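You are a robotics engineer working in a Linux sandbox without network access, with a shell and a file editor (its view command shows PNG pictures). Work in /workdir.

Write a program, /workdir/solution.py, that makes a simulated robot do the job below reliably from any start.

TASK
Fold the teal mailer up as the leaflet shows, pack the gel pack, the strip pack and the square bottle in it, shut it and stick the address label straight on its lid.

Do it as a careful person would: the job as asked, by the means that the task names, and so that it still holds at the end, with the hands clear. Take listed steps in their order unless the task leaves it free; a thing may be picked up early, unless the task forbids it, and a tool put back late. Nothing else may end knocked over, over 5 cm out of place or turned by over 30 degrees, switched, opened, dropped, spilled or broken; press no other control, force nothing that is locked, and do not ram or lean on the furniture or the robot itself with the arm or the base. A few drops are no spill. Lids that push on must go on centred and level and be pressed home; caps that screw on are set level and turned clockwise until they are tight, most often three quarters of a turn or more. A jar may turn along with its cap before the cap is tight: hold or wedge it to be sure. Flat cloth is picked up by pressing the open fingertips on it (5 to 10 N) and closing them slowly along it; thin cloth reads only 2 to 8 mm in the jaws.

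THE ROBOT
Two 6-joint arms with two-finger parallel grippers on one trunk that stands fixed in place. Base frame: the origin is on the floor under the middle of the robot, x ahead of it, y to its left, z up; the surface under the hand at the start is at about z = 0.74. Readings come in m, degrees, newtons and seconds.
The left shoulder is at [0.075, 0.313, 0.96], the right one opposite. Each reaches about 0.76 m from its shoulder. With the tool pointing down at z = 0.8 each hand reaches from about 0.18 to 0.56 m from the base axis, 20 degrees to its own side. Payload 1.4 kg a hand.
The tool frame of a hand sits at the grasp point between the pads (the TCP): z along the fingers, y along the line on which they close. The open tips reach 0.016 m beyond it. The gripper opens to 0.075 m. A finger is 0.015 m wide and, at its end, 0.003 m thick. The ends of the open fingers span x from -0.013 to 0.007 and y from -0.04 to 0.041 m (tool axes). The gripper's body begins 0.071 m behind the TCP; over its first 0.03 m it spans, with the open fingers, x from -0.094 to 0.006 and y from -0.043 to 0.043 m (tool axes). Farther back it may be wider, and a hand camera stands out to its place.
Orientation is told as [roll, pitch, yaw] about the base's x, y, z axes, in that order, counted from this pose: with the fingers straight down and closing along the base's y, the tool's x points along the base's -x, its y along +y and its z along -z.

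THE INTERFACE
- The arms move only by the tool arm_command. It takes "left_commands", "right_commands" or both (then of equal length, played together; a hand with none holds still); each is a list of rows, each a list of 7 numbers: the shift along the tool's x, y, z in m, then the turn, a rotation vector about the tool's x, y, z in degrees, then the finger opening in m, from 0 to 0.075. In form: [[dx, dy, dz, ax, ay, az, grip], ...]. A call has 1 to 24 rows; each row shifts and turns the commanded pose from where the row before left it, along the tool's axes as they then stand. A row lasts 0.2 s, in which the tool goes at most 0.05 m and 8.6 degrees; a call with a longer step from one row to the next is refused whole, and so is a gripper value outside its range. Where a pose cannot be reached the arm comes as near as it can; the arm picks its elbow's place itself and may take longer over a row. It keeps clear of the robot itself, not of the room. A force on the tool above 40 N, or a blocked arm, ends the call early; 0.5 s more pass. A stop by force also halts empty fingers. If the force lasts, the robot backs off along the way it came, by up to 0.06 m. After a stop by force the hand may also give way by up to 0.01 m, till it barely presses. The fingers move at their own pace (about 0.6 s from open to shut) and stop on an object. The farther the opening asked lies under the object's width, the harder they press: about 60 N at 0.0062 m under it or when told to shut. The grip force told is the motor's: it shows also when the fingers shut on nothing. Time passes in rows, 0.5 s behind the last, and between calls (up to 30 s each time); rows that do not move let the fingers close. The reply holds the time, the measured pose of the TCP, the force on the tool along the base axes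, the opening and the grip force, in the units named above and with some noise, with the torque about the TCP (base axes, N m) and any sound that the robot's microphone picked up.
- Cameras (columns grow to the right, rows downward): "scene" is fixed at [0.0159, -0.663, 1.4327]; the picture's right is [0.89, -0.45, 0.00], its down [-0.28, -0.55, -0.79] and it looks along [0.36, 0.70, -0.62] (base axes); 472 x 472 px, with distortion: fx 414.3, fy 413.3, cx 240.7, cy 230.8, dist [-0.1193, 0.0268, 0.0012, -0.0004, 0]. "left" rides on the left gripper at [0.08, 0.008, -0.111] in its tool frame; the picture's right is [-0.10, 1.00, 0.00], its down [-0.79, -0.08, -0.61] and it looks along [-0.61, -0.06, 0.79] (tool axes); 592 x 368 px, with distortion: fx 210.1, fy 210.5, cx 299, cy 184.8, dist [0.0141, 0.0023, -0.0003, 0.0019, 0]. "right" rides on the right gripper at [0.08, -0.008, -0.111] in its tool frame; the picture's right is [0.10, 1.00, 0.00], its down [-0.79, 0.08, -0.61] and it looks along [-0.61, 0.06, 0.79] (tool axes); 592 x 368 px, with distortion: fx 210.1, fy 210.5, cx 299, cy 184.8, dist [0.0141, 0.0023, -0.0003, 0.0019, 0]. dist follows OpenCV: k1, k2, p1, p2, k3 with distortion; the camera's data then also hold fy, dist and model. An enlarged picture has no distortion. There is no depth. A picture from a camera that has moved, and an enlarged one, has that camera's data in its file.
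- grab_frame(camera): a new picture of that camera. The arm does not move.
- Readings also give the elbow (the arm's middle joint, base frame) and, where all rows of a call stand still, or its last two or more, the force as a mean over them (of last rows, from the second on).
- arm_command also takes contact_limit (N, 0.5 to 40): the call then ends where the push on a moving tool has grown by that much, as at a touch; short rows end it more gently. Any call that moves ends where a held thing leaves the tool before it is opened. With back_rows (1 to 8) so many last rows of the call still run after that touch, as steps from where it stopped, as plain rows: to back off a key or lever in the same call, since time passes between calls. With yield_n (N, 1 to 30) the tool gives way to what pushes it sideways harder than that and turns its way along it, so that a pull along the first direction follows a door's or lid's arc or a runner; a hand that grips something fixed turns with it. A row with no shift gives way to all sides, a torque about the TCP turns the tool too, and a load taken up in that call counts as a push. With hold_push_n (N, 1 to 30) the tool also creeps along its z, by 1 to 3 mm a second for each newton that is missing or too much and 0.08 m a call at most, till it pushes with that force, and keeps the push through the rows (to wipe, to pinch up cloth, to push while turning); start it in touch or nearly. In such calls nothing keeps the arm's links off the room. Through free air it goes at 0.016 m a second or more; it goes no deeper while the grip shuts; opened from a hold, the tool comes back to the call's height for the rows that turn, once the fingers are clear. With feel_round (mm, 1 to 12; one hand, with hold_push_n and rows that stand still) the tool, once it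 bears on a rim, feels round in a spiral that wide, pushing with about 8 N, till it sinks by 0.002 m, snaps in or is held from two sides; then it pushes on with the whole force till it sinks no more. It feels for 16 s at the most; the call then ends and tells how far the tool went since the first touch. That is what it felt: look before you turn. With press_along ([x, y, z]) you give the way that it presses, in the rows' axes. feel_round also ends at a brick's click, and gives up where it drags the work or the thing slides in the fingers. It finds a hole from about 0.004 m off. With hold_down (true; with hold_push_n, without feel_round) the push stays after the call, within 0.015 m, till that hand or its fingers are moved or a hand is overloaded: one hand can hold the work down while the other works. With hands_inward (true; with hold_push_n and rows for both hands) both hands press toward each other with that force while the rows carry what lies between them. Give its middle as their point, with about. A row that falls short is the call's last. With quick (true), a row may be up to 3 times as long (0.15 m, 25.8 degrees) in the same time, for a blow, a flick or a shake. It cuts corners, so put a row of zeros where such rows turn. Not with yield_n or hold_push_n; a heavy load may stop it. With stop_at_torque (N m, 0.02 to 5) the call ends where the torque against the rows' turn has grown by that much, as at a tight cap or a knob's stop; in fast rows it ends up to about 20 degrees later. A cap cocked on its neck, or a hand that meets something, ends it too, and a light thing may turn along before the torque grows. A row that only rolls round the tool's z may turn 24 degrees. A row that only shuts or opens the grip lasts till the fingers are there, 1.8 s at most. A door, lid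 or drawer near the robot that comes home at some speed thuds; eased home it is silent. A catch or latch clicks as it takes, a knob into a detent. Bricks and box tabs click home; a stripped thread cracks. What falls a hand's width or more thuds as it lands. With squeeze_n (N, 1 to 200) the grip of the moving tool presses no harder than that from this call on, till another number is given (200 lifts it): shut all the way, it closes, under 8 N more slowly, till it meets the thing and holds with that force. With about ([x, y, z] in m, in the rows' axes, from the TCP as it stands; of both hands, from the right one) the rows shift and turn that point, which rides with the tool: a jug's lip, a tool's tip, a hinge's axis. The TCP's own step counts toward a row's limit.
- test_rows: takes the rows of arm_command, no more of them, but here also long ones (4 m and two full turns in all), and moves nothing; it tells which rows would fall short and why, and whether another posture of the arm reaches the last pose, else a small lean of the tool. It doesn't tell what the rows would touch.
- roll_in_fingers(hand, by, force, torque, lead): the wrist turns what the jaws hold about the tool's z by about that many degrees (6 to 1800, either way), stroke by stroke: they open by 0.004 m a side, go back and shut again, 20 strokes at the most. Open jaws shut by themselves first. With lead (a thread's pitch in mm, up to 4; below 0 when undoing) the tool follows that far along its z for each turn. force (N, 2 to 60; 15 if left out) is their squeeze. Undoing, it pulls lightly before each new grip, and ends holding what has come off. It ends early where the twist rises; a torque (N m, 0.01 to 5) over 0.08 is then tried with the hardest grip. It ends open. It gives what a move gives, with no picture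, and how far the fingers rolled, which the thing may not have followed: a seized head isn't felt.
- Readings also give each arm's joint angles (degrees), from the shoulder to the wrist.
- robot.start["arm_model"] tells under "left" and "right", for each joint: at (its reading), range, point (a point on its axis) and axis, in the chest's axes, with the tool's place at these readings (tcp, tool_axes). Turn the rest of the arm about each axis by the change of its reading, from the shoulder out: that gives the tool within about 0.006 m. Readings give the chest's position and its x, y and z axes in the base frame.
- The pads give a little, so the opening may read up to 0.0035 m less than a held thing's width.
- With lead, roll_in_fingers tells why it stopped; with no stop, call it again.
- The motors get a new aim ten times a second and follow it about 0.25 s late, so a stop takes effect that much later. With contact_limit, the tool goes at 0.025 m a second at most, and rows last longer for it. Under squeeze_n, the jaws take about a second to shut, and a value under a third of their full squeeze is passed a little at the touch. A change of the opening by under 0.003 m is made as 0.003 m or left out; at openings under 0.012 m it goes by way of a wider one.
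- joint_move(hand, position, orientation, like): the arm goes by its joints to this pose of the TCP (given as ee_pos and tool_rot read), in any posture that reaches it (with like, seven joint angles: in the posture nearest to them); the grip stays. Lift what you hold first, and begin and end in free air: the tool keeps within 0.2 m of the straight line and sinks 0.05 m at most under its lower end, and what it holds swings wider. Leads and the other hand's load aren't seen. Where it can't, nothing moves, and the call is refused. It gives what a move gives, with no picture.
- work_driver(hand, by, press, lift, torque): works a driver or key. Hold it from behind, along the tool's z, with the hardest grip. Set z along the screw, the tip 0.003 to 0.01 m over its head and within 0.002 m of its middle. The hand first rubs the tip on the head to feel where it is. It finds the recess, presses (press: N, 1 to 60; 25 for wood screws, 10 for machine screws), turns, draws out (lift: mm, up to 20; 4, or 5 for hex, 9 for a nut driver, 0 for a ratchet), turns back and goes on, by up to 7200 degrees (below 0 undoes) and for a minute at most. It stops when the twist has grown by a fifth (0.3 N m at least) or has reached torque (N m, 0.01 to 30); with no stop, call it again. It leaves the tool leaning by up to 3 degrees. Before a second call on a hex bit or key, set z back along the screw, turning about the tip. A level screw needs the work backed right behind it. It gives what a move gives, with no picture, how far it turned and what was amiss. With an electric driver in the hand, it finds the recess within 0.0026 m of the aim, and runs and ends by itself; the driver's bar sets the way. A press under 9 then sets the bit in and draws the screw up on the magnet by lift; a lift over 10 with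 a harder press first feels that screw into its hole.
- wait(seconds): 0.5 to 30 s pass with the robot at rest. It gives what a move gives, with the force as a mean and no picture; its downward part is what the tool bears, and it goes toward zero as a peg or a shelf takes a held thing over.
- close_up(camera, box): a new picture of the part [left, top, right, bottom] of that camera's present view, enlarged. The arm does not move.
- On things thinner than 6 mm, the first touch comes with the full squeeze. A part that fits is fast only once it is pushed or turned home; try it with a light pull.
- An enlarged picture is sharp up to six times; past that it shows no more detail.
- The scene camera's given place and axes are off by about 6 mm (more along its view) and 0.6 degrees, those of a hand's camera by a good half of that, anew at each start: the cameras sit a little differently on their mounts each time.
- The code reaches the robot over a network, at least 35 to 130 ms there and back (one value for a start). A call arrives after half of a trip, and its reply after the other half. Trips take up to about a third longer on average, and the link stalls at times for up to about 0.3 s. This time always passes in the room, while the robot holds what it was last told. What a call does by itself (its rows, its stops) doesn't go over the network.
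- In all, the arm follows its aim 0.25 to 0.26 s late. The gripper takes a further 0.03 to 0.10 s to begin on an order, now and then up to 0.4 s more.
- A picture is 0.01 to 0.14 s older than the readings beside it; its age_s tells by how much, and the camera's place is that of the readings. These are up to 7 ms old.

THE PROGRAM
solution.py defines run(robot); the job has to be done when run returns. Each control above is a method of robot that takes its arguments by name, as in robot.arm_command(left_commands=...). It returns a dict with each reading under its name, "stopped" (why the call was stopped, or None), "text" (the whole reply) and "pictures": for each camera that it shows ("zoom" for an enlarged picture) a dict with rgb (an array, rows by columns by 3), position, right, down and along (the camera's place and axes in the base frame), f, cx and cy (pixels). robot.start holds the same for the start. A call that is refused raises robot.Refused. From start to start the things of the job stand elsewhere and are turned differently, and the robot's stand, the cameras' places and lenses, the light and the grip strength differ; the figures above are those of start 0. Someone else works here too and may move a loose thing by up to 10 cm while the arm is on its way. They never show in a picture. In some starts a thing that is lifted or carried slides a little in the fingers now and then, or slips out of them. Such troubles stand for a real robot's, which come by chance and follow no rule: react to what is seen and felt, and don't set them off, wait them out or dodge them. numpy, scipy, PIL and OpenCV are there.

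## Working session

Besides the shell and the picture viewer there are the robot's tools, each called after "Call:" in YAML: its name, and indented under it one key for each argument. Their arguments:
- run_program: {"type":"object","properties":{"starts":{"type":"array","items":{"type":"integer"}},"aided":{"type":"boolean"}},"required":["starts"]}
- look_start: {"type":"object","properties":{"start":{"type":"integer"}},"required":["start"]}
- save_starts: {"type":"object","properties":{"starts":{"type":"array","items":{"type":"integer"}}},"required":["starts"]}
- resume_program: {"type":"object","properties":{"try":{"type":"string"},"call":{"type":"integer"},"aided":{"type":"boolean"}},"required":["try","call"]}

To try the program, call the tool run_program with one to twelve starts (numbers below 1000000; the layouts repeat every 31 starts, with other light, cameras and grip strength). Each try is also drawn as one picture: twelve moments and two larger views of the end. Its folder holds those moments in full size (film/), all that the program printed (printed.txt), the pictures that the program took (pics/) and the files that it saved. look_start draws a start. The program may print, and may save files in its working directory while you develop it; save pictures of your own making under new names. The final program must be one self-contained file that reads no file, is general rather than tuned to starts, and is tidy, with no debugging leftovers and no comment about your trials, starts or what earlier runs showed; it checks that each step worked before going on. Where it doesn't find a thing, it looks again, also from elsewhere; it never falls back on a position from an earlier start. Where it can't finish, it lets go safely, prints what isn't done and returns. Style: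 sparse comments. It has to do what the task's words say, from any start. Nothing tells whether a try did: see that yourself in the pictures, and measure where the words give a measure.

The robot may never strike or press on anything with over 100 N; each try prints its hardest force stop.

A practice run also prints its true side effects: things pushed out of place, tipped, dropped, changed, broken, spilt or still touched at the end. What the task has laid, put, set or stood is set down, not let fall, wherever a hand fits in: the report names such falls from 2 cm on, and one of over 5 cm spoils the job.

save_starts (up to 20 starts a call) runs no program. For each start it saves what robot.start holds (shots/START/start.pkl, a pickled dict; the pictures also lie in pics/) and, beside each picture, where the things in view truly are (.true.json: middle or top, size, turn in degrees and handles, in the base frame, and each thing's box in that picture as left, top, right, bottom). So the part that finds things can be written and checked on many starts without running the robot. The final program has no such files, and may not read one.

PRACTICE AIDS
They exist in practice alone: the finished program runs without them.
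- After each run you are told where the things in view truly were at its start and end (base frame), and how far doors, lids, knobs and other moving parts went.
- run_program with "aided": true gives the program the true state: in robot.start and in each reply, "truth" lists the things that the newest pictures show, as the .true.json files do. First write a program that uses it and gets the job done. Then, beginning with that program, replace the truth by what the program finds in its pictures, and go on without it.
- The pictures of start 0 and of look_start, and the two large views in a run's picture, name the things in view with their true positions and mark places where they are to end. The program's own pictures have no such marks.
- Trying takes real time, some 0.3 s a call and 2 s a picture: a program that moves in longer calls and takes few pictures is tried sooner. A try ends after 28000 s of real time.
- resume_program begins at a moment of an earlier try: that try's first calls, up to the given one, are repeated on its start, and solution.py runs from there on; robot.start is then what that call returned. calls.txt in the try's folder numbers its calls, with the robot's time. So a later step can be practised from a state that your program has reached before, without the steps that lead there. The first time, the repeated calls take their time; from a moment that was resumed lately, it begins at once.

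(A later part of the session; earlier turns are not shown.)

View /workdir/pics/m.png

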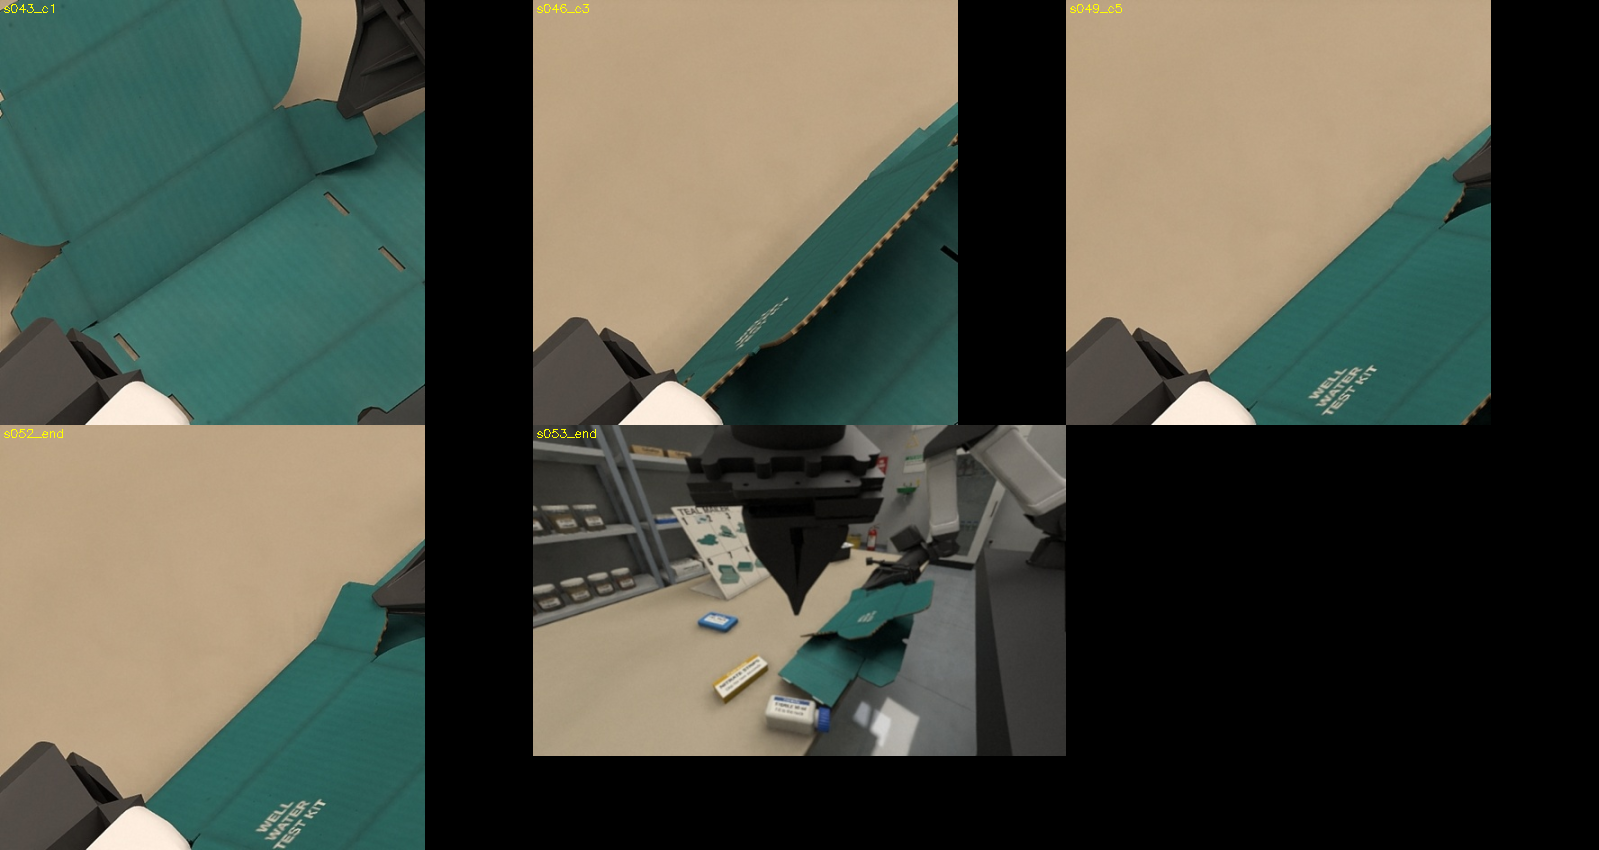

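```bash
cd /workdir; ls; ls runs | tail -8; wc -l src/* dev/*.py; cat src/a_geom.py src/b_arm.py src/c_model.py
```

```text
dev
exp
pics
runs
shots
solution.py
src
start0
025_start14
026_start14
027_start0
028_start14
028_start6
029_start17
029_start19
029_start28
   84 src/a_geom.py
  176 src/b_arm.py
   75 src/c_model.py
  118 src/c_room.py
  276 src/d_sight.py
  135 src/e_job.py
  127 src/f_fold.py
    7 dev/build.py
   68 dev/calib.py
   36 dev/calib2.py
   94 dev/devtools.py
   20 dev/geom.py
   15 dev/lib.py
   13 dev/mont.py
   16 dev/rect.py
   13 dev/summ.py
   20 dev/sysid.py
   16 dev/sysid2.py
   24 dev/sysid3.py
   13 dev/t.py
   24 dev/tips.py
   11 dev/top.py
   21 dev/trunk.py
 1402 total
"""Folds the teal mailer, packs it, shuts it and labels it. Lengths in mm, angles in degrees."""
import cv2
import numpy as np
from scipy.optimize import least_squares
from scipy.spatial import ConvexHull
from scipy.spatial.transform import Rotation

X, Y, Z = np.eye(3)
DOWN = np.diag([-1.0, 1.0, -1.0])
TABLE = 740.0


class Failure(Exception):
    pass


# ---------------------------------------------------------------- geometry

def vec(*a):
    return np.array(a, float)


def unit(v):
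    v = np.asarray(v, float)
    return v / np.maximum(np.linalg.norm(v, axis=-1, keepdims=True), 1e-12)


def sin(a):
    return np.sin(np.radians(a))


def cos(a):
    return np.cos(np.radians(a))


def bearing(v):
    return float(np.degrees(np.arctan2(v[1], v[0])))


def wrap(a, period=360.0):
    return (a + period / 2) % period - period / 2


def turn(rotvec):
    return cv2.Rodrigues(np.radians(np.asarray(rotvec, float)))[0]


def rotvec(R):
    return Rotation.from_matrix(R[:3, :3]).as_rotvec(degrees=True)


def pose(p=(0, 0, 0), R=None):
    T = np.eye(4)
    T[:3, 3] = p
    if R is not None:
        T[:3, :3] = R[:3, :3]
    return T


def inv(T):
    return pose(-T[:3, :3].T @ T[:3, 3], T[:3, :3].T)


def apply(T, points):
    return np.asarray(points, float) @ T[:3, :3].T + T[:3, 3]


def about(point, rv):
    R = turn(rv)
    return pose(point - R @ point, R)


def flat(x, y, yaw, z=TABLE):
    return pose((x, y, z), turn(Z * yaw))


def shifted(T, d):
    return pose(T[:3, 3] + d, T)


def blend(A, B, t):
    return pose(A[:3, 3] + t * (B[:3, 3] - A[:3, 3]), A[:3, :3] @ turn(t * rotvec(inv(A) @ B)))


# ---------------------------------------------------------------- arms

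WRIST = vec(-44.0, 0, -166.3)
TIP = vec(0, 0, 16.0)
UPPER, FORE, FORE_RISE, DROP = 264.0, np.hypot(245, 60), bearing((245, 60)), 74.0
LOW = vec(-140, -88, 20, -88, -88, -118)
HIGH = vec(140, 118, 175, 88, 88, 118)
STIFFNESS = vec(80, 80, 80, 10, 11, 10) * np.radians(1000)
FRICTION = vec(0.24, 0.54, 0.45, 0.31, 0.37, 0.33)
SIDE = {'left': 1, 'right': -1}


def forward(side, q):
    """Pose of the fingertips for joint angles q."""
    pitch, rise = q[1] + q[2] + q[3] - 180, 90 + FORE_RISE - q[1] - q[2]
    r = 20 + UPPER * sin(q[1]) + FORE * cos(rise) - DROP * sin(pitch)
    z = 960 + UPPER * cos(q[1]) + FORE * sin(rise) - DROP * cos(pitch)
    R = turn(Z * q[0]) @ turn(Y * pitch) @ turn(X * q[4]) @ turn(Z * q[5]) @ DOWN
    return pose(vec(60 + r * cos(q[0]), 300 * side + r * sin(q[0]), z) + R @ (TIP - WRIST), R)


def inverse(side, T):
    """Joint angles for a fingertip pose, and the room left to the nearest limit."""
    w = apply(T, WRIST - TIP) - (60, 300 * side, 960)
    swing = bearing(w)
    R = turn(-Z * swing) @ T[:3, :3] @ DOWN
    pitch = bearing((R[2, 2], R[0, 2]))
    lean = -np.degrees(np.arcsin(np.clip(R[1, 2], -1, 1)))
    r, z = np.hypot(w[0], w[1]) - 20 + DROP * sin(pitch), w[2] + DROP * cos(pitch)
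    d = np.hypot(r, z)
    up = bearing((r, z)) + np.degrees(np.arccos(min(1, (UPPER ** 2 + d * d - FORE ** 2) / (2 * UPPER * d))))
    rise = bearing((r - UPPER * cos(up), z - UPPER * sin(up)))
    q = vec(swing, 90 - up, FORE_RISE + up - rise, pitch + 90 - FORE_RISE + rise, lean, bearing((R[1, 1], R[1, 0])))
    return q, min((q - LOW).min(), (HIGH - q).min()) + min(0, UPPER + FORE - d)


def levers(side, q):
    """The torque on each joint for a unit push of the fingertips along x, y and z."""
    return np.array([forward(side, q + d)[:3, 3] - forward(side, q)[:3, 3] for d in np.eye(6) / 100]) * np.degrees(100)


class Aim:
    """A waypoint: the fingertips' pose, their opening, their push and the folds that will have changed by then."""

    def __init__(self, T, grip=None, push=(0, 0, 0), folds=None):
        self.T, self.grip, self.push, self.folds = T, grip, np.array(push, float), folds or {}


class Arm:
    """One arm. Its poses are those of the point between the fingertips."""

    def __init__(self, name, reading):
        self.name, self.side = name, SIDE[name]
        self.bias, self.slack = np.zeros(6), np.zeros(6)
        self.note(reading)
        self.grip = min(75.0, self.width)
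        self.restart(self.read)

    def note(self, reading):
        R = Rotation.from_euler('xyz', reading[self.name + '_tool_rot'], degrees=True).as_matrix() @ DOWN
        self.read = pose(np.array(reading[self.name + '_ee_pos']) * 1000, R) @ pose(TIP)
        self.width = reading[self.name + '_grip_width'] * 1000

    def restart(self, T):
        self.sent, self.wanted, self.push = T, T, np.zeros(3)

    def to_true(self, T, bias=None):
        q = inverse(self.side, T)[0]
        return forward(self.side, q + (self.bias if bias is None else bias)) @ inv(forward(self.side, q)) @ T

    def to_read(self, T):
        return self.to_true(T, -self.bias)

    def room(self, T):
        return inverse(self.side, self.to_read(T))[1]

    @property
    def at(self):
        return self.to_true(self.read)

    @property
    def goal(self):
        return self.to_true(self.wanted)

    @property
    def force(self):
        """The push of the fingertips, from how far the soft joints have given."""
        q = inverse(self.side, self.read)[0]
        given = inverse(self.side, self.sent)[0] - q
        A = levers(self.side, q) / (STIFFNESS * FRICTION)[:, None]
        return np.linalg.lstsq(A, given / FRICTION, rcond=None)[0]

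    def commands(self, stations):
        """Poses to command so that the joints, with their give and friction, pass through these stations."""
        last, out = inverse(self.side, self.read)[0], []
        for T, grip, push in stations:
            q, room = inverse(self.side, T)
            if room < -1:
                raise Failure(f'the {self.name} arm cannot reach far enough')
            self.slack, last = np.clip(self.slack + (q - last) / 0.25, -1, 1), q
            give = levers(self.side, q) @ push / STIFFNESS if push.any() else 0
            out.append((forward(self.side, np.clip(q + FRICTION * self.slack + give, LOW, HIGH)), grip))
        return out


def row(A, B, grip):
    step = pose(TIP) @ inv(A) @ B @ pose(-TIP)
    return [*map(float, step[:3, 3] / 1000), *map(float, rotvec(step)), float(np.clip(grip, 0, 75)) / 1000]


def rows_needed(A, B, speed, spin):
    step = row(A, B, 0)
    return max(np.linalg.norm(step[:3]) * 5000 / speed, np.linalg.norm(step[3:6]) * 5 / spin)


class Body:
    """Sends fingertip paths of one or both arms to the robot."""

    def __init__(self, robot):
        self.robot = robot
        self.left, self.right = Arm('left', robot.start), Arm('right', robot.start)

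    def note(self, reply):
        self.left.note(reply)
        self.right.note(reply)
        return reply

    def move(self, paths, speed=150, spin=32, rest=0, **options):
        """paths: arm -> list of poses or aims; the lists are played in step."""
        stations = {arm: [(arm.wanted, arm.grip, arm.push)] for arm in paths}
        for k in range(max(map(len, paths.values()))):
            legs, n = {}, 1
            for arm, path in paths.items():
                A, g, f = stations[arm][-1]
                aim = path[min(k, len(path) - 1)]
                aim = aim if isinstance(aim, Aim) else Aim(aim)
                B = arm.to_read(aim.T)
                n = max(n, rows_needed(A, B, speed, spin), np.linalg.norm(aim.push - f) / 3)
                legs[arm] = A, B, g, g if aim.grip is None else aim.grip, f, aim.push
            n = int(np.ceil(n - 1e-6))
            for arm, (A, B, g, h, f, e) in legs.items():
                stations[arm] += [(blend(A, B, t), g + (h - g) * t, f + (e - f) * t) for t in np.arange(1, n + 1) / n]
        tracks = {arm: [(arm.sent, arm.grip)] + arm.commands(s[1:] + s[-1:] * rest) for arm, s in stations.items()}
        rows = {arm: [] for arm in paths}
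        for i in range(1, len(next(iter(tracks.values())))):
            n = int(max(rows_needed(t[i - 1][0], t[i][0], 240, 42) for t in tracks.values())) + 1
            for arm, t in tracks.items():
                steps = [blend(t[i - 1][0], t[i][0], j / n) for j in range(n + 1)]
                rows[arm] += [row(A, B, t[i][1]) for A, B in zip(steps, steps[1:])]
        for arm in paths:
            arm.sent, (arm.wanted, arm.grip, arm.push) = tracks[arm][-1][0], stations[arm][-1]
        for i in range(0, len(rows[arm]), 24):
            part = {arm.name + '_commands': r[i:i + 24] for arm, r in rows.items()}
            reply = self.note(self.robot.arm_command(**part, **options))
            if reply['stopped']:
                for arm in paths:
                    arm.restart(arm.read)
                break
            if 'out of reach' in reply['text']:
                raise Failure('a hand cannot reach far enough')
        return reply

    def jump(self, arm, T):
        """A move by the joints, which also renews the commanded pose."""
        goal = arm.to_read(T)
        angles = Rotation.from_matrix(goal[:3, :3] @ DOWN).as_euler('xyz', degrees=True)
        try:
            reply = self.robot.joint_move(hand=arm.name, position=(apply(goal, -TIP) / 1000).tolist(),
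                                          orientation=angles.tolist())
        except self.robot.Refused:
            return False
        self.note(reply)
        arm.restart(arm.read if reply['stopped'] else goal)
        return not reply['stopped']


# ---------------------------------------------------------------- the mailer
# Its frame: origin under the middle of the floor, x to the right, y toward the lid.

HALF = 1.5


def mirrored(half):
    return half + [(-x, y) for x, y in half[::-1]]


def die_cut():
    """name -> (parent, point on the crease, outward direction, outline) in the flat blank."""
    ear = [(95, 56.8), (139.5, 56.8), (143.3, 61), (143.3, 93), (119, 107.3), (95, 109)]
    wing = [(87, 114.3), (92, 114.7), (100, 117.3), (110, 124.5), (120, 135), (128.5, 146.5), (135, 157),
            (135, 191.7), (87, 208.8)]
    flap = [(81.8, 216), (81.8, 246), (80, 254.5), (75.4, 260.7), (69.2, 265), (61, 267)]
    panels = {'floor': (None, (0, 0), (0, 0), mirrored([(98.3, -54), (98.3, 54)])),
              'front': ('floor', (0, -54), (0, -1), mirrored([(95, -111.3), (95, -54)])),
              'back': ('floor', (0, 54), (0, 1), mirrored([(95, 54), (95, 112)])),
              'lid': ('back', (0, 112), (0, 1), mirrored([(87, 112), (87, 216)])),
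              'flap': ('lid', (0, 216), (0, 1), mirrored(flap))}
    for s in (1, -1):
        parts = {'front ear': ('front', 95, [(x, -y) for x, y in ear[::-1]]),
                 'back ear': ('back', 95, ear),
                 'wing': ('lid', 87, wing),
                 'outer': ('floor', 98.3, [(98.3, -55), (156.3, -55), (156.3, 55), (98.3, 55)]),
                 'top': (('outer', s), 156.3, [(156.3, -51), (163, -50.7), (163, 50.7), (156.3, 51)]),
                 'inner': (('top', s), 163, [(163, -50.7), (218.1, -48.4), (218.1, 48.4), (163, 50.7)])}
        for name, (parent, at, outline) in parts.items():
            panels[name, s] = parent, (s * at, 0), (s, 0), [(s * x, y) for x, y in outline[::s]]
    return {name: (parent, vec(*at, HALF), vec(*out, 0), np.array([(*p, HALF) for p in outline]))
            for name, (parent, at, out, outline) in panels.items()}


PANELS = die_cut()
NAMES = list(PANELS)
CREASES = NAMES[1:]


def frames(angles):
    """Where the folds take each panel, in the mailer's frame."""
    out = {'floor': np.eye(4)}
    for name in CREASES:
        parent, at, outward, _ = PANELS[name]
        out[name] = out[parent] @ about(at, vec(outward[1], -outward[0], 0) * angles.get(name, 0))
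    return out


def cut_edges(step=4.0):
    """Points along the cut edges: panel index, place and outward direction."""
    found = []
    for k, (name, (_, _, _, outline)) in enumerate(PANELS.items()):
        for a, b in zip(outline, np.roll(outline, -1, 0)):
            n, d = int(np.linalg.norm(b - a) / step), unit(b - a)
            out = vec(d[1], -d[0], 0)
            for t in (np.arange(n) + 0.5) / max(n, 1):
                p = a + t * (b - a)
                joined = any(cv2.pointPolygonTest(o[3][:, :2].astype('f4'), tuple((p + out / 2)[:2]), False) >= 0
                             for o in PANELS.values())
                notch, tab = name == 'front' and abs(p[0]) < 12, abs(p[0]) > 218 and 16 < abs(p[1]) < 40
                if not (joined or notch or tab):
                    found.append((k, p, out))
    for s in (1, -1):
        for t in (1, -1):
            for y in (21, 26, 31, 36):
                found += [(0, vec(s * 88.8, t * y, HALF), s * X), (0, vec(s * 93.6, t * y, HALF), -s * X)]
            found += [(0, vec(s * 91.2, t * 16.8, HALF), t * Y), (0, vec(s * 91.2, t * 39.6, HALF), -t * Y)]
    for a in (30, 60, 90, 120, 150):
        found.append((1, vec(10.4 * cos(a), 10.4 * sin(a) - 111.3, HALF), -vec(cos(a), sin(a), 0)))
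    return [np.array(column) for column in zip(*found)]


EDGE_PANEL, EDGE_AT, EDGE_OUT = cut_edges()
```

```bash
cd /workdir; cat src/c_room.py src/d_sight.py
```

```text
def panel_points(outline, step=6.0):
    rim = [a + t * (b - a) for a, b in zip(outline, np.roll(outline, -1, 0))
           for t in np.arange(0, 1, step / np.linalg.norm(b - a))]
    low, high = outline.min(0), outline.max(0)
    inside = [(x, y, HALF) for x in np.arange(low[0] + 4, high[0], 9) for y in np.arange(low[1] + 4, high[1], 9)
              if cv2.pointPolygonTest(outline[:, :2].astype('f4'), (x, y), False) > 0]
    return np.array(rim + inside)


POINTS = {name: panel_points(panel[3]) for name, panel in PANELS.items()}


# ---------------------------------------------------------------- room for the hands

NOTHING = np.zeros((0, 3))


def block(xs, ys, zs):
    return np.array([(x, y, z) for x in xs for y in ys for z in zs], float)


def solid(T, size, step=10.0):
    """Points that fill a cuboid."""
    return apply(T, block(*(np.linspace(-s / 2, s / 2, int(s / step) + 2) for s in size)))


CASING = [block((-94, 6), (-48, 48), (-117, -80)), block((-76, -12), (-32, 32), (-215, -117)),
          block((66, 100), (-22, 22), (-150, -115)), block((-20, 70), (-8, 8), (-140, -120))]
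FINGER_CUTS = [block((x, 6), (0, t), (z,)) for z, x, t in ((0, -6, 3), (-22, -24, 8), (-45, -48, 18), (-62, -92, 27),
                                                           (-80, -94, 28))]
FINGER = [np.vstack(pair) for pair in zip(FINGER_CUTS, FINGER_CUTS[1:])]
CASING_FACES, FINGER_FACES = ([np.unique(ConvexHull(part).equations.round(6), axis=0) for part in parts]
                              for parts in (CASING, FINGER))
CASING_POINTS = np.unique(np.vstack([(p[:, None] + p).reshape(-1, 3) / 2 for p in CASING]), axis=0)
BULK, BULK_RADII = np.array([(87, -8, -136), (-44, -6, -195), (-37, -2, -59)]), vec(31, 52, 88)


def fingers(width):
    return [(part + Y * width / 2) * (1, s, 1) for s in (1, -1) for part in FINGER]


def hand_points(T, width):
    return apply(T, np.vstack([CASING_POINTS] + fingers(width)))


def outside(faces, p):
    return min((p @ H[:, :3].T + H[:, 3]).max(1).min() for H in faces) if len(p) else 50.0


def hand_gaps(T, width, points):
    """How far the nearest of the points lies from the gripper's casing and from its fingers."""
    p = apply(inv(T), points)
    p = p[(abs(p - (0, 0, -105)) < (130, 90, 140)).all(1)]
    near = p[(p[:, 2] > -100) & (p[:, 0] < 30)]
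    return (outside(CASING_FACES, p[p[:, 2] < -50]),
            outside(FINGER_FACES, np.c_[near[:, 0], abs(near[:, 1]) - width / 2, near[:, 2]]))


def link_points(side, T):
    """Points along the middle of the wrist and the forearm."""
    q = inverse(side, T)[0]
    out, wrist = vec(cos(q[0]), sin(q[0]), 0), apply(T, WRIST - TIP)
    pitch = q[1] + q[2] + q[3] - 180
    knuckle = wrist + DROP * (out * sin(pitch) + Z * cos(pitch))
    elbow = vec(60, 300 * side, 960) + out * (20 + UPPER * sin(q[1])) + Z * UPPER * cos(q[1])
    return np.vstack([np.linspace(wrist, knuckle, 3), np.linspace(knuckle, elbow, 8)])


class Posture:
    """An arm as an obstacle."""

    def __init__(self, side, T, width):
        self.T, self.width, self.points, self.links = T, width, hand_points(T, width), link_points(side, T)

    def gap(self, other):
        gaps = [np.linalg.norm(self.links[:, None] - other.links, axis=2).min() - 85]
        for a, b in ((self, other), (other, self)):
            gaps += [*hand_gaps(a.T, a.width, b.points), np.linalg.norm(a.points[:, None] - b.links, axis=2).min() - 42]
        return min(gaps)

    def table_gap(self):
        z = self.points[:, 2] - TABLE
        upper = apply(inv(self.T), self.points)[:, 2] < -30
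        return min(z[upper].min(), self.links[:, 2].min() - TABLE - 45)

    def trunk_gap(self):
        x, y, z = apply(self.T, BULK).T
        gaps = [np.linalg.norm(np.maximum(v, 0), axis=0) + np.minimum(v.max(0), 0)
                for v in (np.array([x - 150, z - 845]), np.array([x - 100, abs(abs(y) - 300) - 40, z - 962]))]
        return (np.minimum(*gaps) - BULK_RADII).min()


def search(misses, usual, spread, tries=24):
    """The values within the spread that miss least, with a slight liking for the usual ones."""
    usual, spread = np.array(usual, float), np.array(spread, float)

    def residuals(u):
        return np.r_[misses(usual + u * spread), 0.25 * u]

    def cost(u):
        return np.square(residuals(u)).sum()

    best = np.zeros(len(usual))
    if cost(best) > 0.02:
        best = least_squares(residuals, best, jac=lambda u: slopes(residuals, u), bounds=(-1, 1), max_nfev=10,
                             ftol=0.02).x
    if cost(best) > 1:
        guess = min(np.random.default_rng(0).uniform(-0.8, 0.8, (tries, len(usual))), key=cost)
        best = min(best, least_squares(residuals, guess, jac=lambda u: slopes(residuals, u), bounds=(-1, 1),
                                       max_nfev=10, ftol=0.02).x, key=cost)
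    return usual + best * spread


def slopes(function, x, step=0.03):
    here = function(x)
    return np.array([function(x + d) - here for d in np.eye(len(x)) * step]).T / step


# ---------------------------------------------------------------- seeing

def given_pose(picture):
    u, _, v = np.linalg.svd(np.array([picture['right'], picture['down'], picture['along']]).T)
    return pose(np.array(picture['position']) * 1000, u @ v)


def sample(image, uv):
    uv = np.clip(uv, -50, 5000).astype('f4')
    grid = uv if uv.ndim == 3 else uv[None]
    out = cv2.remap(image, grid[..., 0], grid[..., 1], cv2.INTER_LINEAR, borderMode=cv2.BORDER_REPLICATE)
    return out if uv.ndim == 3 else out[0]


class Shot:
    def __init__(self, camera, picture, body):
        self.camera, self.picture = camera, picture
        self.rgb = np.asarray(picture['rgb'], 'f4')
        r, g, b = cv2.split(self.rgb)
        self.teal = g - r - np.maximum(0, b - g)
        self.light = (r + g + b) / 3
        self.card = (cv2.blur(self.teal, (3, 3)) > 0.2 * cv2.blur(g, (3, 3)) + 3).astype('f4')
        self.given = given_pose(picture)
        self.hands = {arm.name: (arm.read, arm.width) for arm in (body.left, body.right)}
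        self.T = self.given

    def project(self, points, T=None):
        c = self.picture
        d = apply(inv(self.T if T is None else T), points)
        z = np.maximum(d[..., 2], 1)
        x, y = d[..., 0] / z, d[..., 1] / z
        k1, k2, p1, p2, _ = c.get('dist', [0] * 5)
        r2 = np.minimum(x * x + y * y, 3.5)
        g = 1 + k1 * r2 + k2 * r2 * r2
        return np.stack([c['f'] * (x * g + 2 * p1 * x * y + p2 * (r2 + 2 * np.minimum(x * x, 4))) + c['cx'],
                         c.get('fy', c['f']) * (y * g + p1 * (r2 + 2 * np.minimum(y * y, 4)) + 2 * p2 * x * y)
                         + c['cy']], -1)

    def rays(self, uv):
        c = self.picture
        K = np.array([[c['f'], 0, c['cx']], [0, c.get('fy', c['f']), c['cy']], [0, 0, 1]])
        xy = cv2.undistortPoints(np.asarray(uv, float).reshape(-1, 1, 2), K, np.array(c.get('dist', [0.0] * 5)))[:, 0]
        return np.c_[xy, np.ones(len(xy))] @ self.T[:3, :3].T

    def on_level(self, uv, z):
        d = self.rays(uv)
        return self.T[:3, 3] + d * ((z - self.T[2, 3]) / d[:, 2:])

    def within(self, uv, border=4):
        h, w = self.teal.shape
        return (uv[..., 0] > border) & (uv[..., 0] < w - border) & (uv[..., 1] > border) & (uv[..., 1] < h - border)


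def through_card(eye, points, placed, own):
    """Which points are hidden from the eye by another panel."""
    hidden = np.zeros(len(points), bool)
    for k, name in enumerate(NAMES):
        back = inv(placed[k])
        e, p = apply(back, eye), apply(back, points)
        t = (HALF - e[2]) / (p[:, 2] - e[2] + 1e-9)
        hit = e[:2] + t[:, None] * (p - e)[:, :2]
        corners = PANELS[name][3][:, :2]
        along = unit(np.roll(corners, -1, 0) - corners)
        normal = np.c_[along[:, 1], -along[:, 0]]
        inside = (hit @ normal.T - (corners * normal).sum(1)).max(1) < 2
        hidden |= inside & (t > 0) & (t < 1) & (own != k)
    return hidden


class Sight:
    """Keeps one estimate of the joint offsets, the camera mounts, the mailer's place and its folds."""
    BIAS = {'left': slice(0, 6), 'right': slice(6, 12)}
    MOUNT = {'left': slice(12, 18), 'right': slice(18, 24), 'scene': slice(24, 30)}
    PLACE, FOLDS, SIZE = slice(30, 36), slice(36, 52), 52
    PLAY = vec(0.17, 0.1, 0.15, 0.2, 0.12, 0.25)

    def __init__(self, robot, body):
        self.robot, self.body = robot, body
        self.x = np.zeros(self.SIZE)
        spread = [1, 1, 1, 2, 2, 2.5] * 2 + [3, 3, 3, 0.4, 0.4, 0.4] * 2 + [7, 7, 12, 0.7, 0.7, 0.7] + [0.01] * 22
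        self.P = np.diag(np.square(spread))
        self.mount = {name: inv(getattr(body, name).read) @ given_pose(robot.start['pictures'][name]) for name in SIDE}

    def place_of(self, x):
        px, py, yaw, lift, *tilt = x[self.PLACE]
        return flat(px, py, yaw, TABLE + lift) @ pose(R=turn((*tilt, 0)))

    @property
    def place(self):
        return self.place_of(self.x)

    @property
    def folds(self):
        return dict(zip(CREASES, self.x[self.FOLDS]))

    def reset(self, i, value, spread):
        self.P[i, :] = self.P[:, i] = 0
        self.x[i], self.P[i, i] = value, spread ** 2

    def expect(self, name, angle, spread):
        self.reset(self.FOLDS.start + CREASES.index(name), angle, spread)

    def expect_place(self, T, spread):
        for k, (value, scale) in enumerate(((T[0, 3], 1), (T[1, 3], 1), (bearing(T[:, 0]), 0.5))):
            self.reset(self.PLACE.start + k, value, spread * scale)

    def camera_of(self, shot, x, play=0):
        m = x[self.MOUNT[shot.camera]]
        fix = pose(m[:3], turn(m[3:]))
        if shot.camera == 'scene':
            return shot.given @ fix
        hand = getattr(self.body, shot.camera).to_true(shot.hands[shot.camera][0], x[self.BIAS[shot.camera]] + play)
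        return hand @ self.mount[shot.camera] @ fix

    def shoot(self, camera, box=None):
        if box is None:
            picture = self.robot.grab_frame(camera=camera)['pictures'][camera]
        else:
            picture = self.robot.close_up(camera=camera, box=[int(v) for v in box])['pictures']['zoom']
        shot = Shot(camera, picture, self.body)
        shot.T = self.camera_of(shot, self.x)
        return shot

    def zoom(self, camera, points, margin=8):
        """An enlarged picture around these points."""
        whole = Shot(camera, self.robot.start['pictures'][camera], self.body)
        uv = whole.project(points, self.camera_of(whole, self.x))
        size = np.array(whole.teal.shape[::-1])
        low, high = np.clip(uv.min(0) - margin, 0, size), np.clip(uv.max(0) + margin, 0, size)
        span = size * max(((high - low) / size).max(), 0.17)
        if span[0] > 0.85 * size[0]:
            return self.shoot(camera)
        corner = np.clip((low + high - span) / 2, 0, size - span)
        return self.shoot(camera, [*corner, *(corner + span)])

    def hand_mask(self, shot, grow=5):
        mask = np.zeros(shot.teal.shape, 'u1')
        for name, (read, width) in shot.hands.items():
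            T = getattr(self.body, name).to_true(read)
            for k, part in enumerate(CASING + fingers(width)):
                points = apply(T, part)
                if (name != shot.camera or k not in (1, 2, 3)) and apply(inv(shot.T), points)[:, 2].min() > 5:
                    cv2.fillConvexPoly(mask, cv2.convexHull(np.clip(shot.project(points), -3e3, 3e3).astype('i4')), 1)
        return cv2.dilate(mask, np.ones((grow, grow), 'u1')).astype('f4')

    def keep(self, x, P):
        self.x, self.P = x[:self.SIZE].copy(), P[:self.SIZE, :self.SIZE].copy()
        for name in SIDE:
            getattr(self.body, name).bias = self.x[self.BIAS[name]].copy()

    def see_fingertips(self, arm):
        """Finds how the camera sits on its mount from the tips of the open fingers."""
        tips = np.array([(4.5, s * (arm.width / 2 + 1), 0) for s in (1, -1)])
        shot = self.zoom(arm.name, apply(arm.at, tips), 30)
        level = np.percentile(shot.rgb[..., 1], 70)
        dark = cv2.morphologyEx((cv2.blur(shot.rgb[..., 1], (3, 3)) < 0.6 * level).astype('u1'), cv2.MORPH_OPEN,
                                np.ones((5, 5), 'u1'))
        _, blobs = cv2.connectedComponents(dark)
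        seen = []
        for tip in tips:
            end, root = shot.project(apply(arm.at, [tip, tip + (-4, np.sign(tip[1]) * 3, -28)]))
            u, v = np.clip(root, 0, np.array(dark.shape[::-1]) - 1).astype(int)
            pixels = np.argwhere(blobs == blobs[v, u])[:, ::-1]
            reach = pixels @ unit(end - root)
            seen.append(pixels[reach > reach.max() - 3].mean(0) + 2 * unit(end - root))
            if not dark[v, u] or np.linalg.norm(seen[-1] - end) > 0.085 * shot.picture['f']:
                return False

        def miss(x):
            return (shot.project(apply(arm.to_true(arm.read, x[self.BIAS[arm.name]]), tips),
                                 self.camera_of(shot, x)) - seen).ravel() / 1.5

        J = np.array([(miss(self.x + d) - miss(self.x)) * 100 for d in np.eye(self.SIZE) / 100]).T
        S = np.linalg.inv(J @ self.P @ J.T + np.eye(4))
        if miss(self.x) @ S @ miss(self.x) > 25:
            return False
        gain = self.P @ J.T @ S
        self.keep(self.x - gain @ miss(self.x), self.P - gain @ J @ self.P)
        return True

    def find_blank(self, shots):
        """Searches the whole table for the flat blank; returns the share of it that was seen."""
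        cell = 5.0
        gx, gy = np.meshgrid(np.arange(-150, 1100, cell), np.arange(-750, 750, cell), indexing='ij')
        votes, count = np.zeros(gx.shape, 'f4'), np.zeros(gx.shape, 'f4')
        for shot in shots:
            uv = shot.project(np.dstack([gx, gy, 0 * gx + TABLE]))
            bare = ((shot.rgb[..., 0] > 1.1 * shot.rgb[..., 2]) & (shot.light > 80)).astype('f4')
            vote = sample(shot.card - bare, uv) * shot.within(uv)
            votes, count = votes + vote, count + abs(vote)
        votes /= np.maximum(count, 1)
        best = 0, None
        for yaw in range(0, 360, 3):
            stencil = np.zeros((113, 113), 'f4')
            for panel in PANELS.values():
                corners = (panel[3] @ turn(Z * yaw).T)[:, 1::-1] / cell + 56
                cv2.fillConvexPoly(stencil, np.round(corners).astype('i4'), 1)
            _, score, _, (j, i) = cv2.minMaxLoc(cv2.matchTemplate(votes, stencil / stencil.sum(), cv2.TM_CCORR))
            if score > best[0]:
                best = score, flat(gx[i + 56, 0], gy[0, j + 56], yaw)
        if best[1] is not None:
            self.expect_place(best[1], 20)
        return best[0]

    def panels_of(self, x):
        place = self.place_of(x)
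        return np.array([place @ T for T in frames(dict(zip(CREASES, x[self.FOLDS]))).values()])

    def match_edges(self, shot, placed, reach):
        """Pairs visible points of the cut edges with edges in the picture."""
        eye = shot.T[:3, 3]
        T = placed[EDGE_PANEL]
        world = np.einsum('nij,nj->ni', T[:, :3, :3], EDGE_AT) + T[:, :3, 3]
        face = np.sign(((eye - world) * T[:, :3, 2]).sum(1))[:, None] * HALF
        local, world = EDGE_AT + face * Z, world + face * T[:, :3, 2]
        out = np.einsum('nij,nj->ni', T[:, :3, :3], EDGE_OUT)
        uv = shot.project(world)
        along = shot.project(world + np.cross(T[:, :3, 2], out)) - uv
        n = unit(np.c_[along[:, 1], -along[:, 0]])
        n *= np.sign(((shot.project(world + out) - uv) * n).sum(1))[:, None]
        ok = shot.within(uv) & ~through_card(eye, world, placed, EDGE_PANEL) & (sample(shot.masked, uv) < 0.5)
        steps = np.arange(-reach, reach + 0.1, 0.5)
        line, d = uv[:, None] + n[:, None] * steps[:, None], n[:, None]
        drop = sample(shot.teal, line - d) - sample(shot.teal, line + d)
        fair = (sample(shot.card, line - 2.5 * d) > 0.5) & (sample(shot.card, line + 2.5 * d) < 0.5) \
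            & (sample(shot.masked, line + 2 * d) < 0.5) & shot.within(line)
        k = (drop * fair * (1 - 0.4 * abs(steps) / reach)).argmax(1)
        peak = (drop * fair)[np.arange(len(k)), k]
        w = np.maximum(drop - peak[:, None] / 2, 0) * (abs(steps - steps[k][:, None]) < 2)
        found = uv + n * ((w * steps).sum(1) / (w.sum(1) + 1e-9))[:, None]
        shown = ok.sum()
        ok &= peak > 8
        return EDGE_PANEL[ok], local[ok], found[ok], n[ok], shown

    def fit(self, shots, reaches=(10, 7, 5, 3, 3)):
        """Fits the estimate to the pictures; returns the share of the visible outline that agrees."""
        size = self.SIZE + 6 * len(shots)
        x = prior = np.r_[self.x, np.zeros(size - self.SIZE)]
        weight = np.diag(np.r_[np.zeros(self.SIZE), np.tile(self.PLAY, len(shots)) ** -2.0])
        weight[:self.SIZE, :self.SIZE] = np.linalg.inv(self.P)

        def cameras(x):
            return [self.camera_of(shot, x, play) for shot, play in zip(shots, x[self.SIZE:].reshape(-1, 6))]

        def misses(eyes, placed):
            out = []
            for shot, eye, (k, local, found, n, _) in zip(shots, eyes, pairs):
                world = np.einsum('nij,nj->ni', placed[k, :3, :3], local) + placed[k, :3, 3]
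                out.append(((shot.project(world, eye) - found) * n).sum(1))
            return np.concatenate(out)

        for shot, eye in zip(shots, cameras(x)):
            shot.T = eye
            shot.masked = self.hand_mask(shot)
        for reach in reaches:
            eyes, placed = cameras(x), self.panels_of(x)
            for shot, eye in zip(shots, eyes):
                shot.T = eye
            pairs = [self.match_edges(shot, placed, reach) for shot in shots]
            r = misses(eyes, placed)
            J = np.array([(misses(eyes, self.panels_of(x + d)) if self.PLACE.start <= i < self.SIZE else
                           misses(cameras(x + d), placed)) - r for i, d in enumerate(np.eye(size) / 100)]).T * 100
            step = np.zeros(size)
            for scale in (reach, reach / 2, reach / 4, reach / 5):
                w = 1 / (1 + ((r + J @ step) / scale) ** 2) / (0.6 * reach) ** 2
                H = weight + J.T @ (J * w[:, None])
                step = -np.linalg.solve(H, weight @ (x - prior) + J.T @ (w * r))
            x = x + step
        for shot, eye in zip(shots, cameras(x)):
            shot.T = eye
        share = (abs(r + J @ step) < 1.5).sum() / max(40, sum(pair[4] for pair in pairs))
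        if share > 0.4:
            self.keep(x, np.linalg.inv(H))
        return share
```

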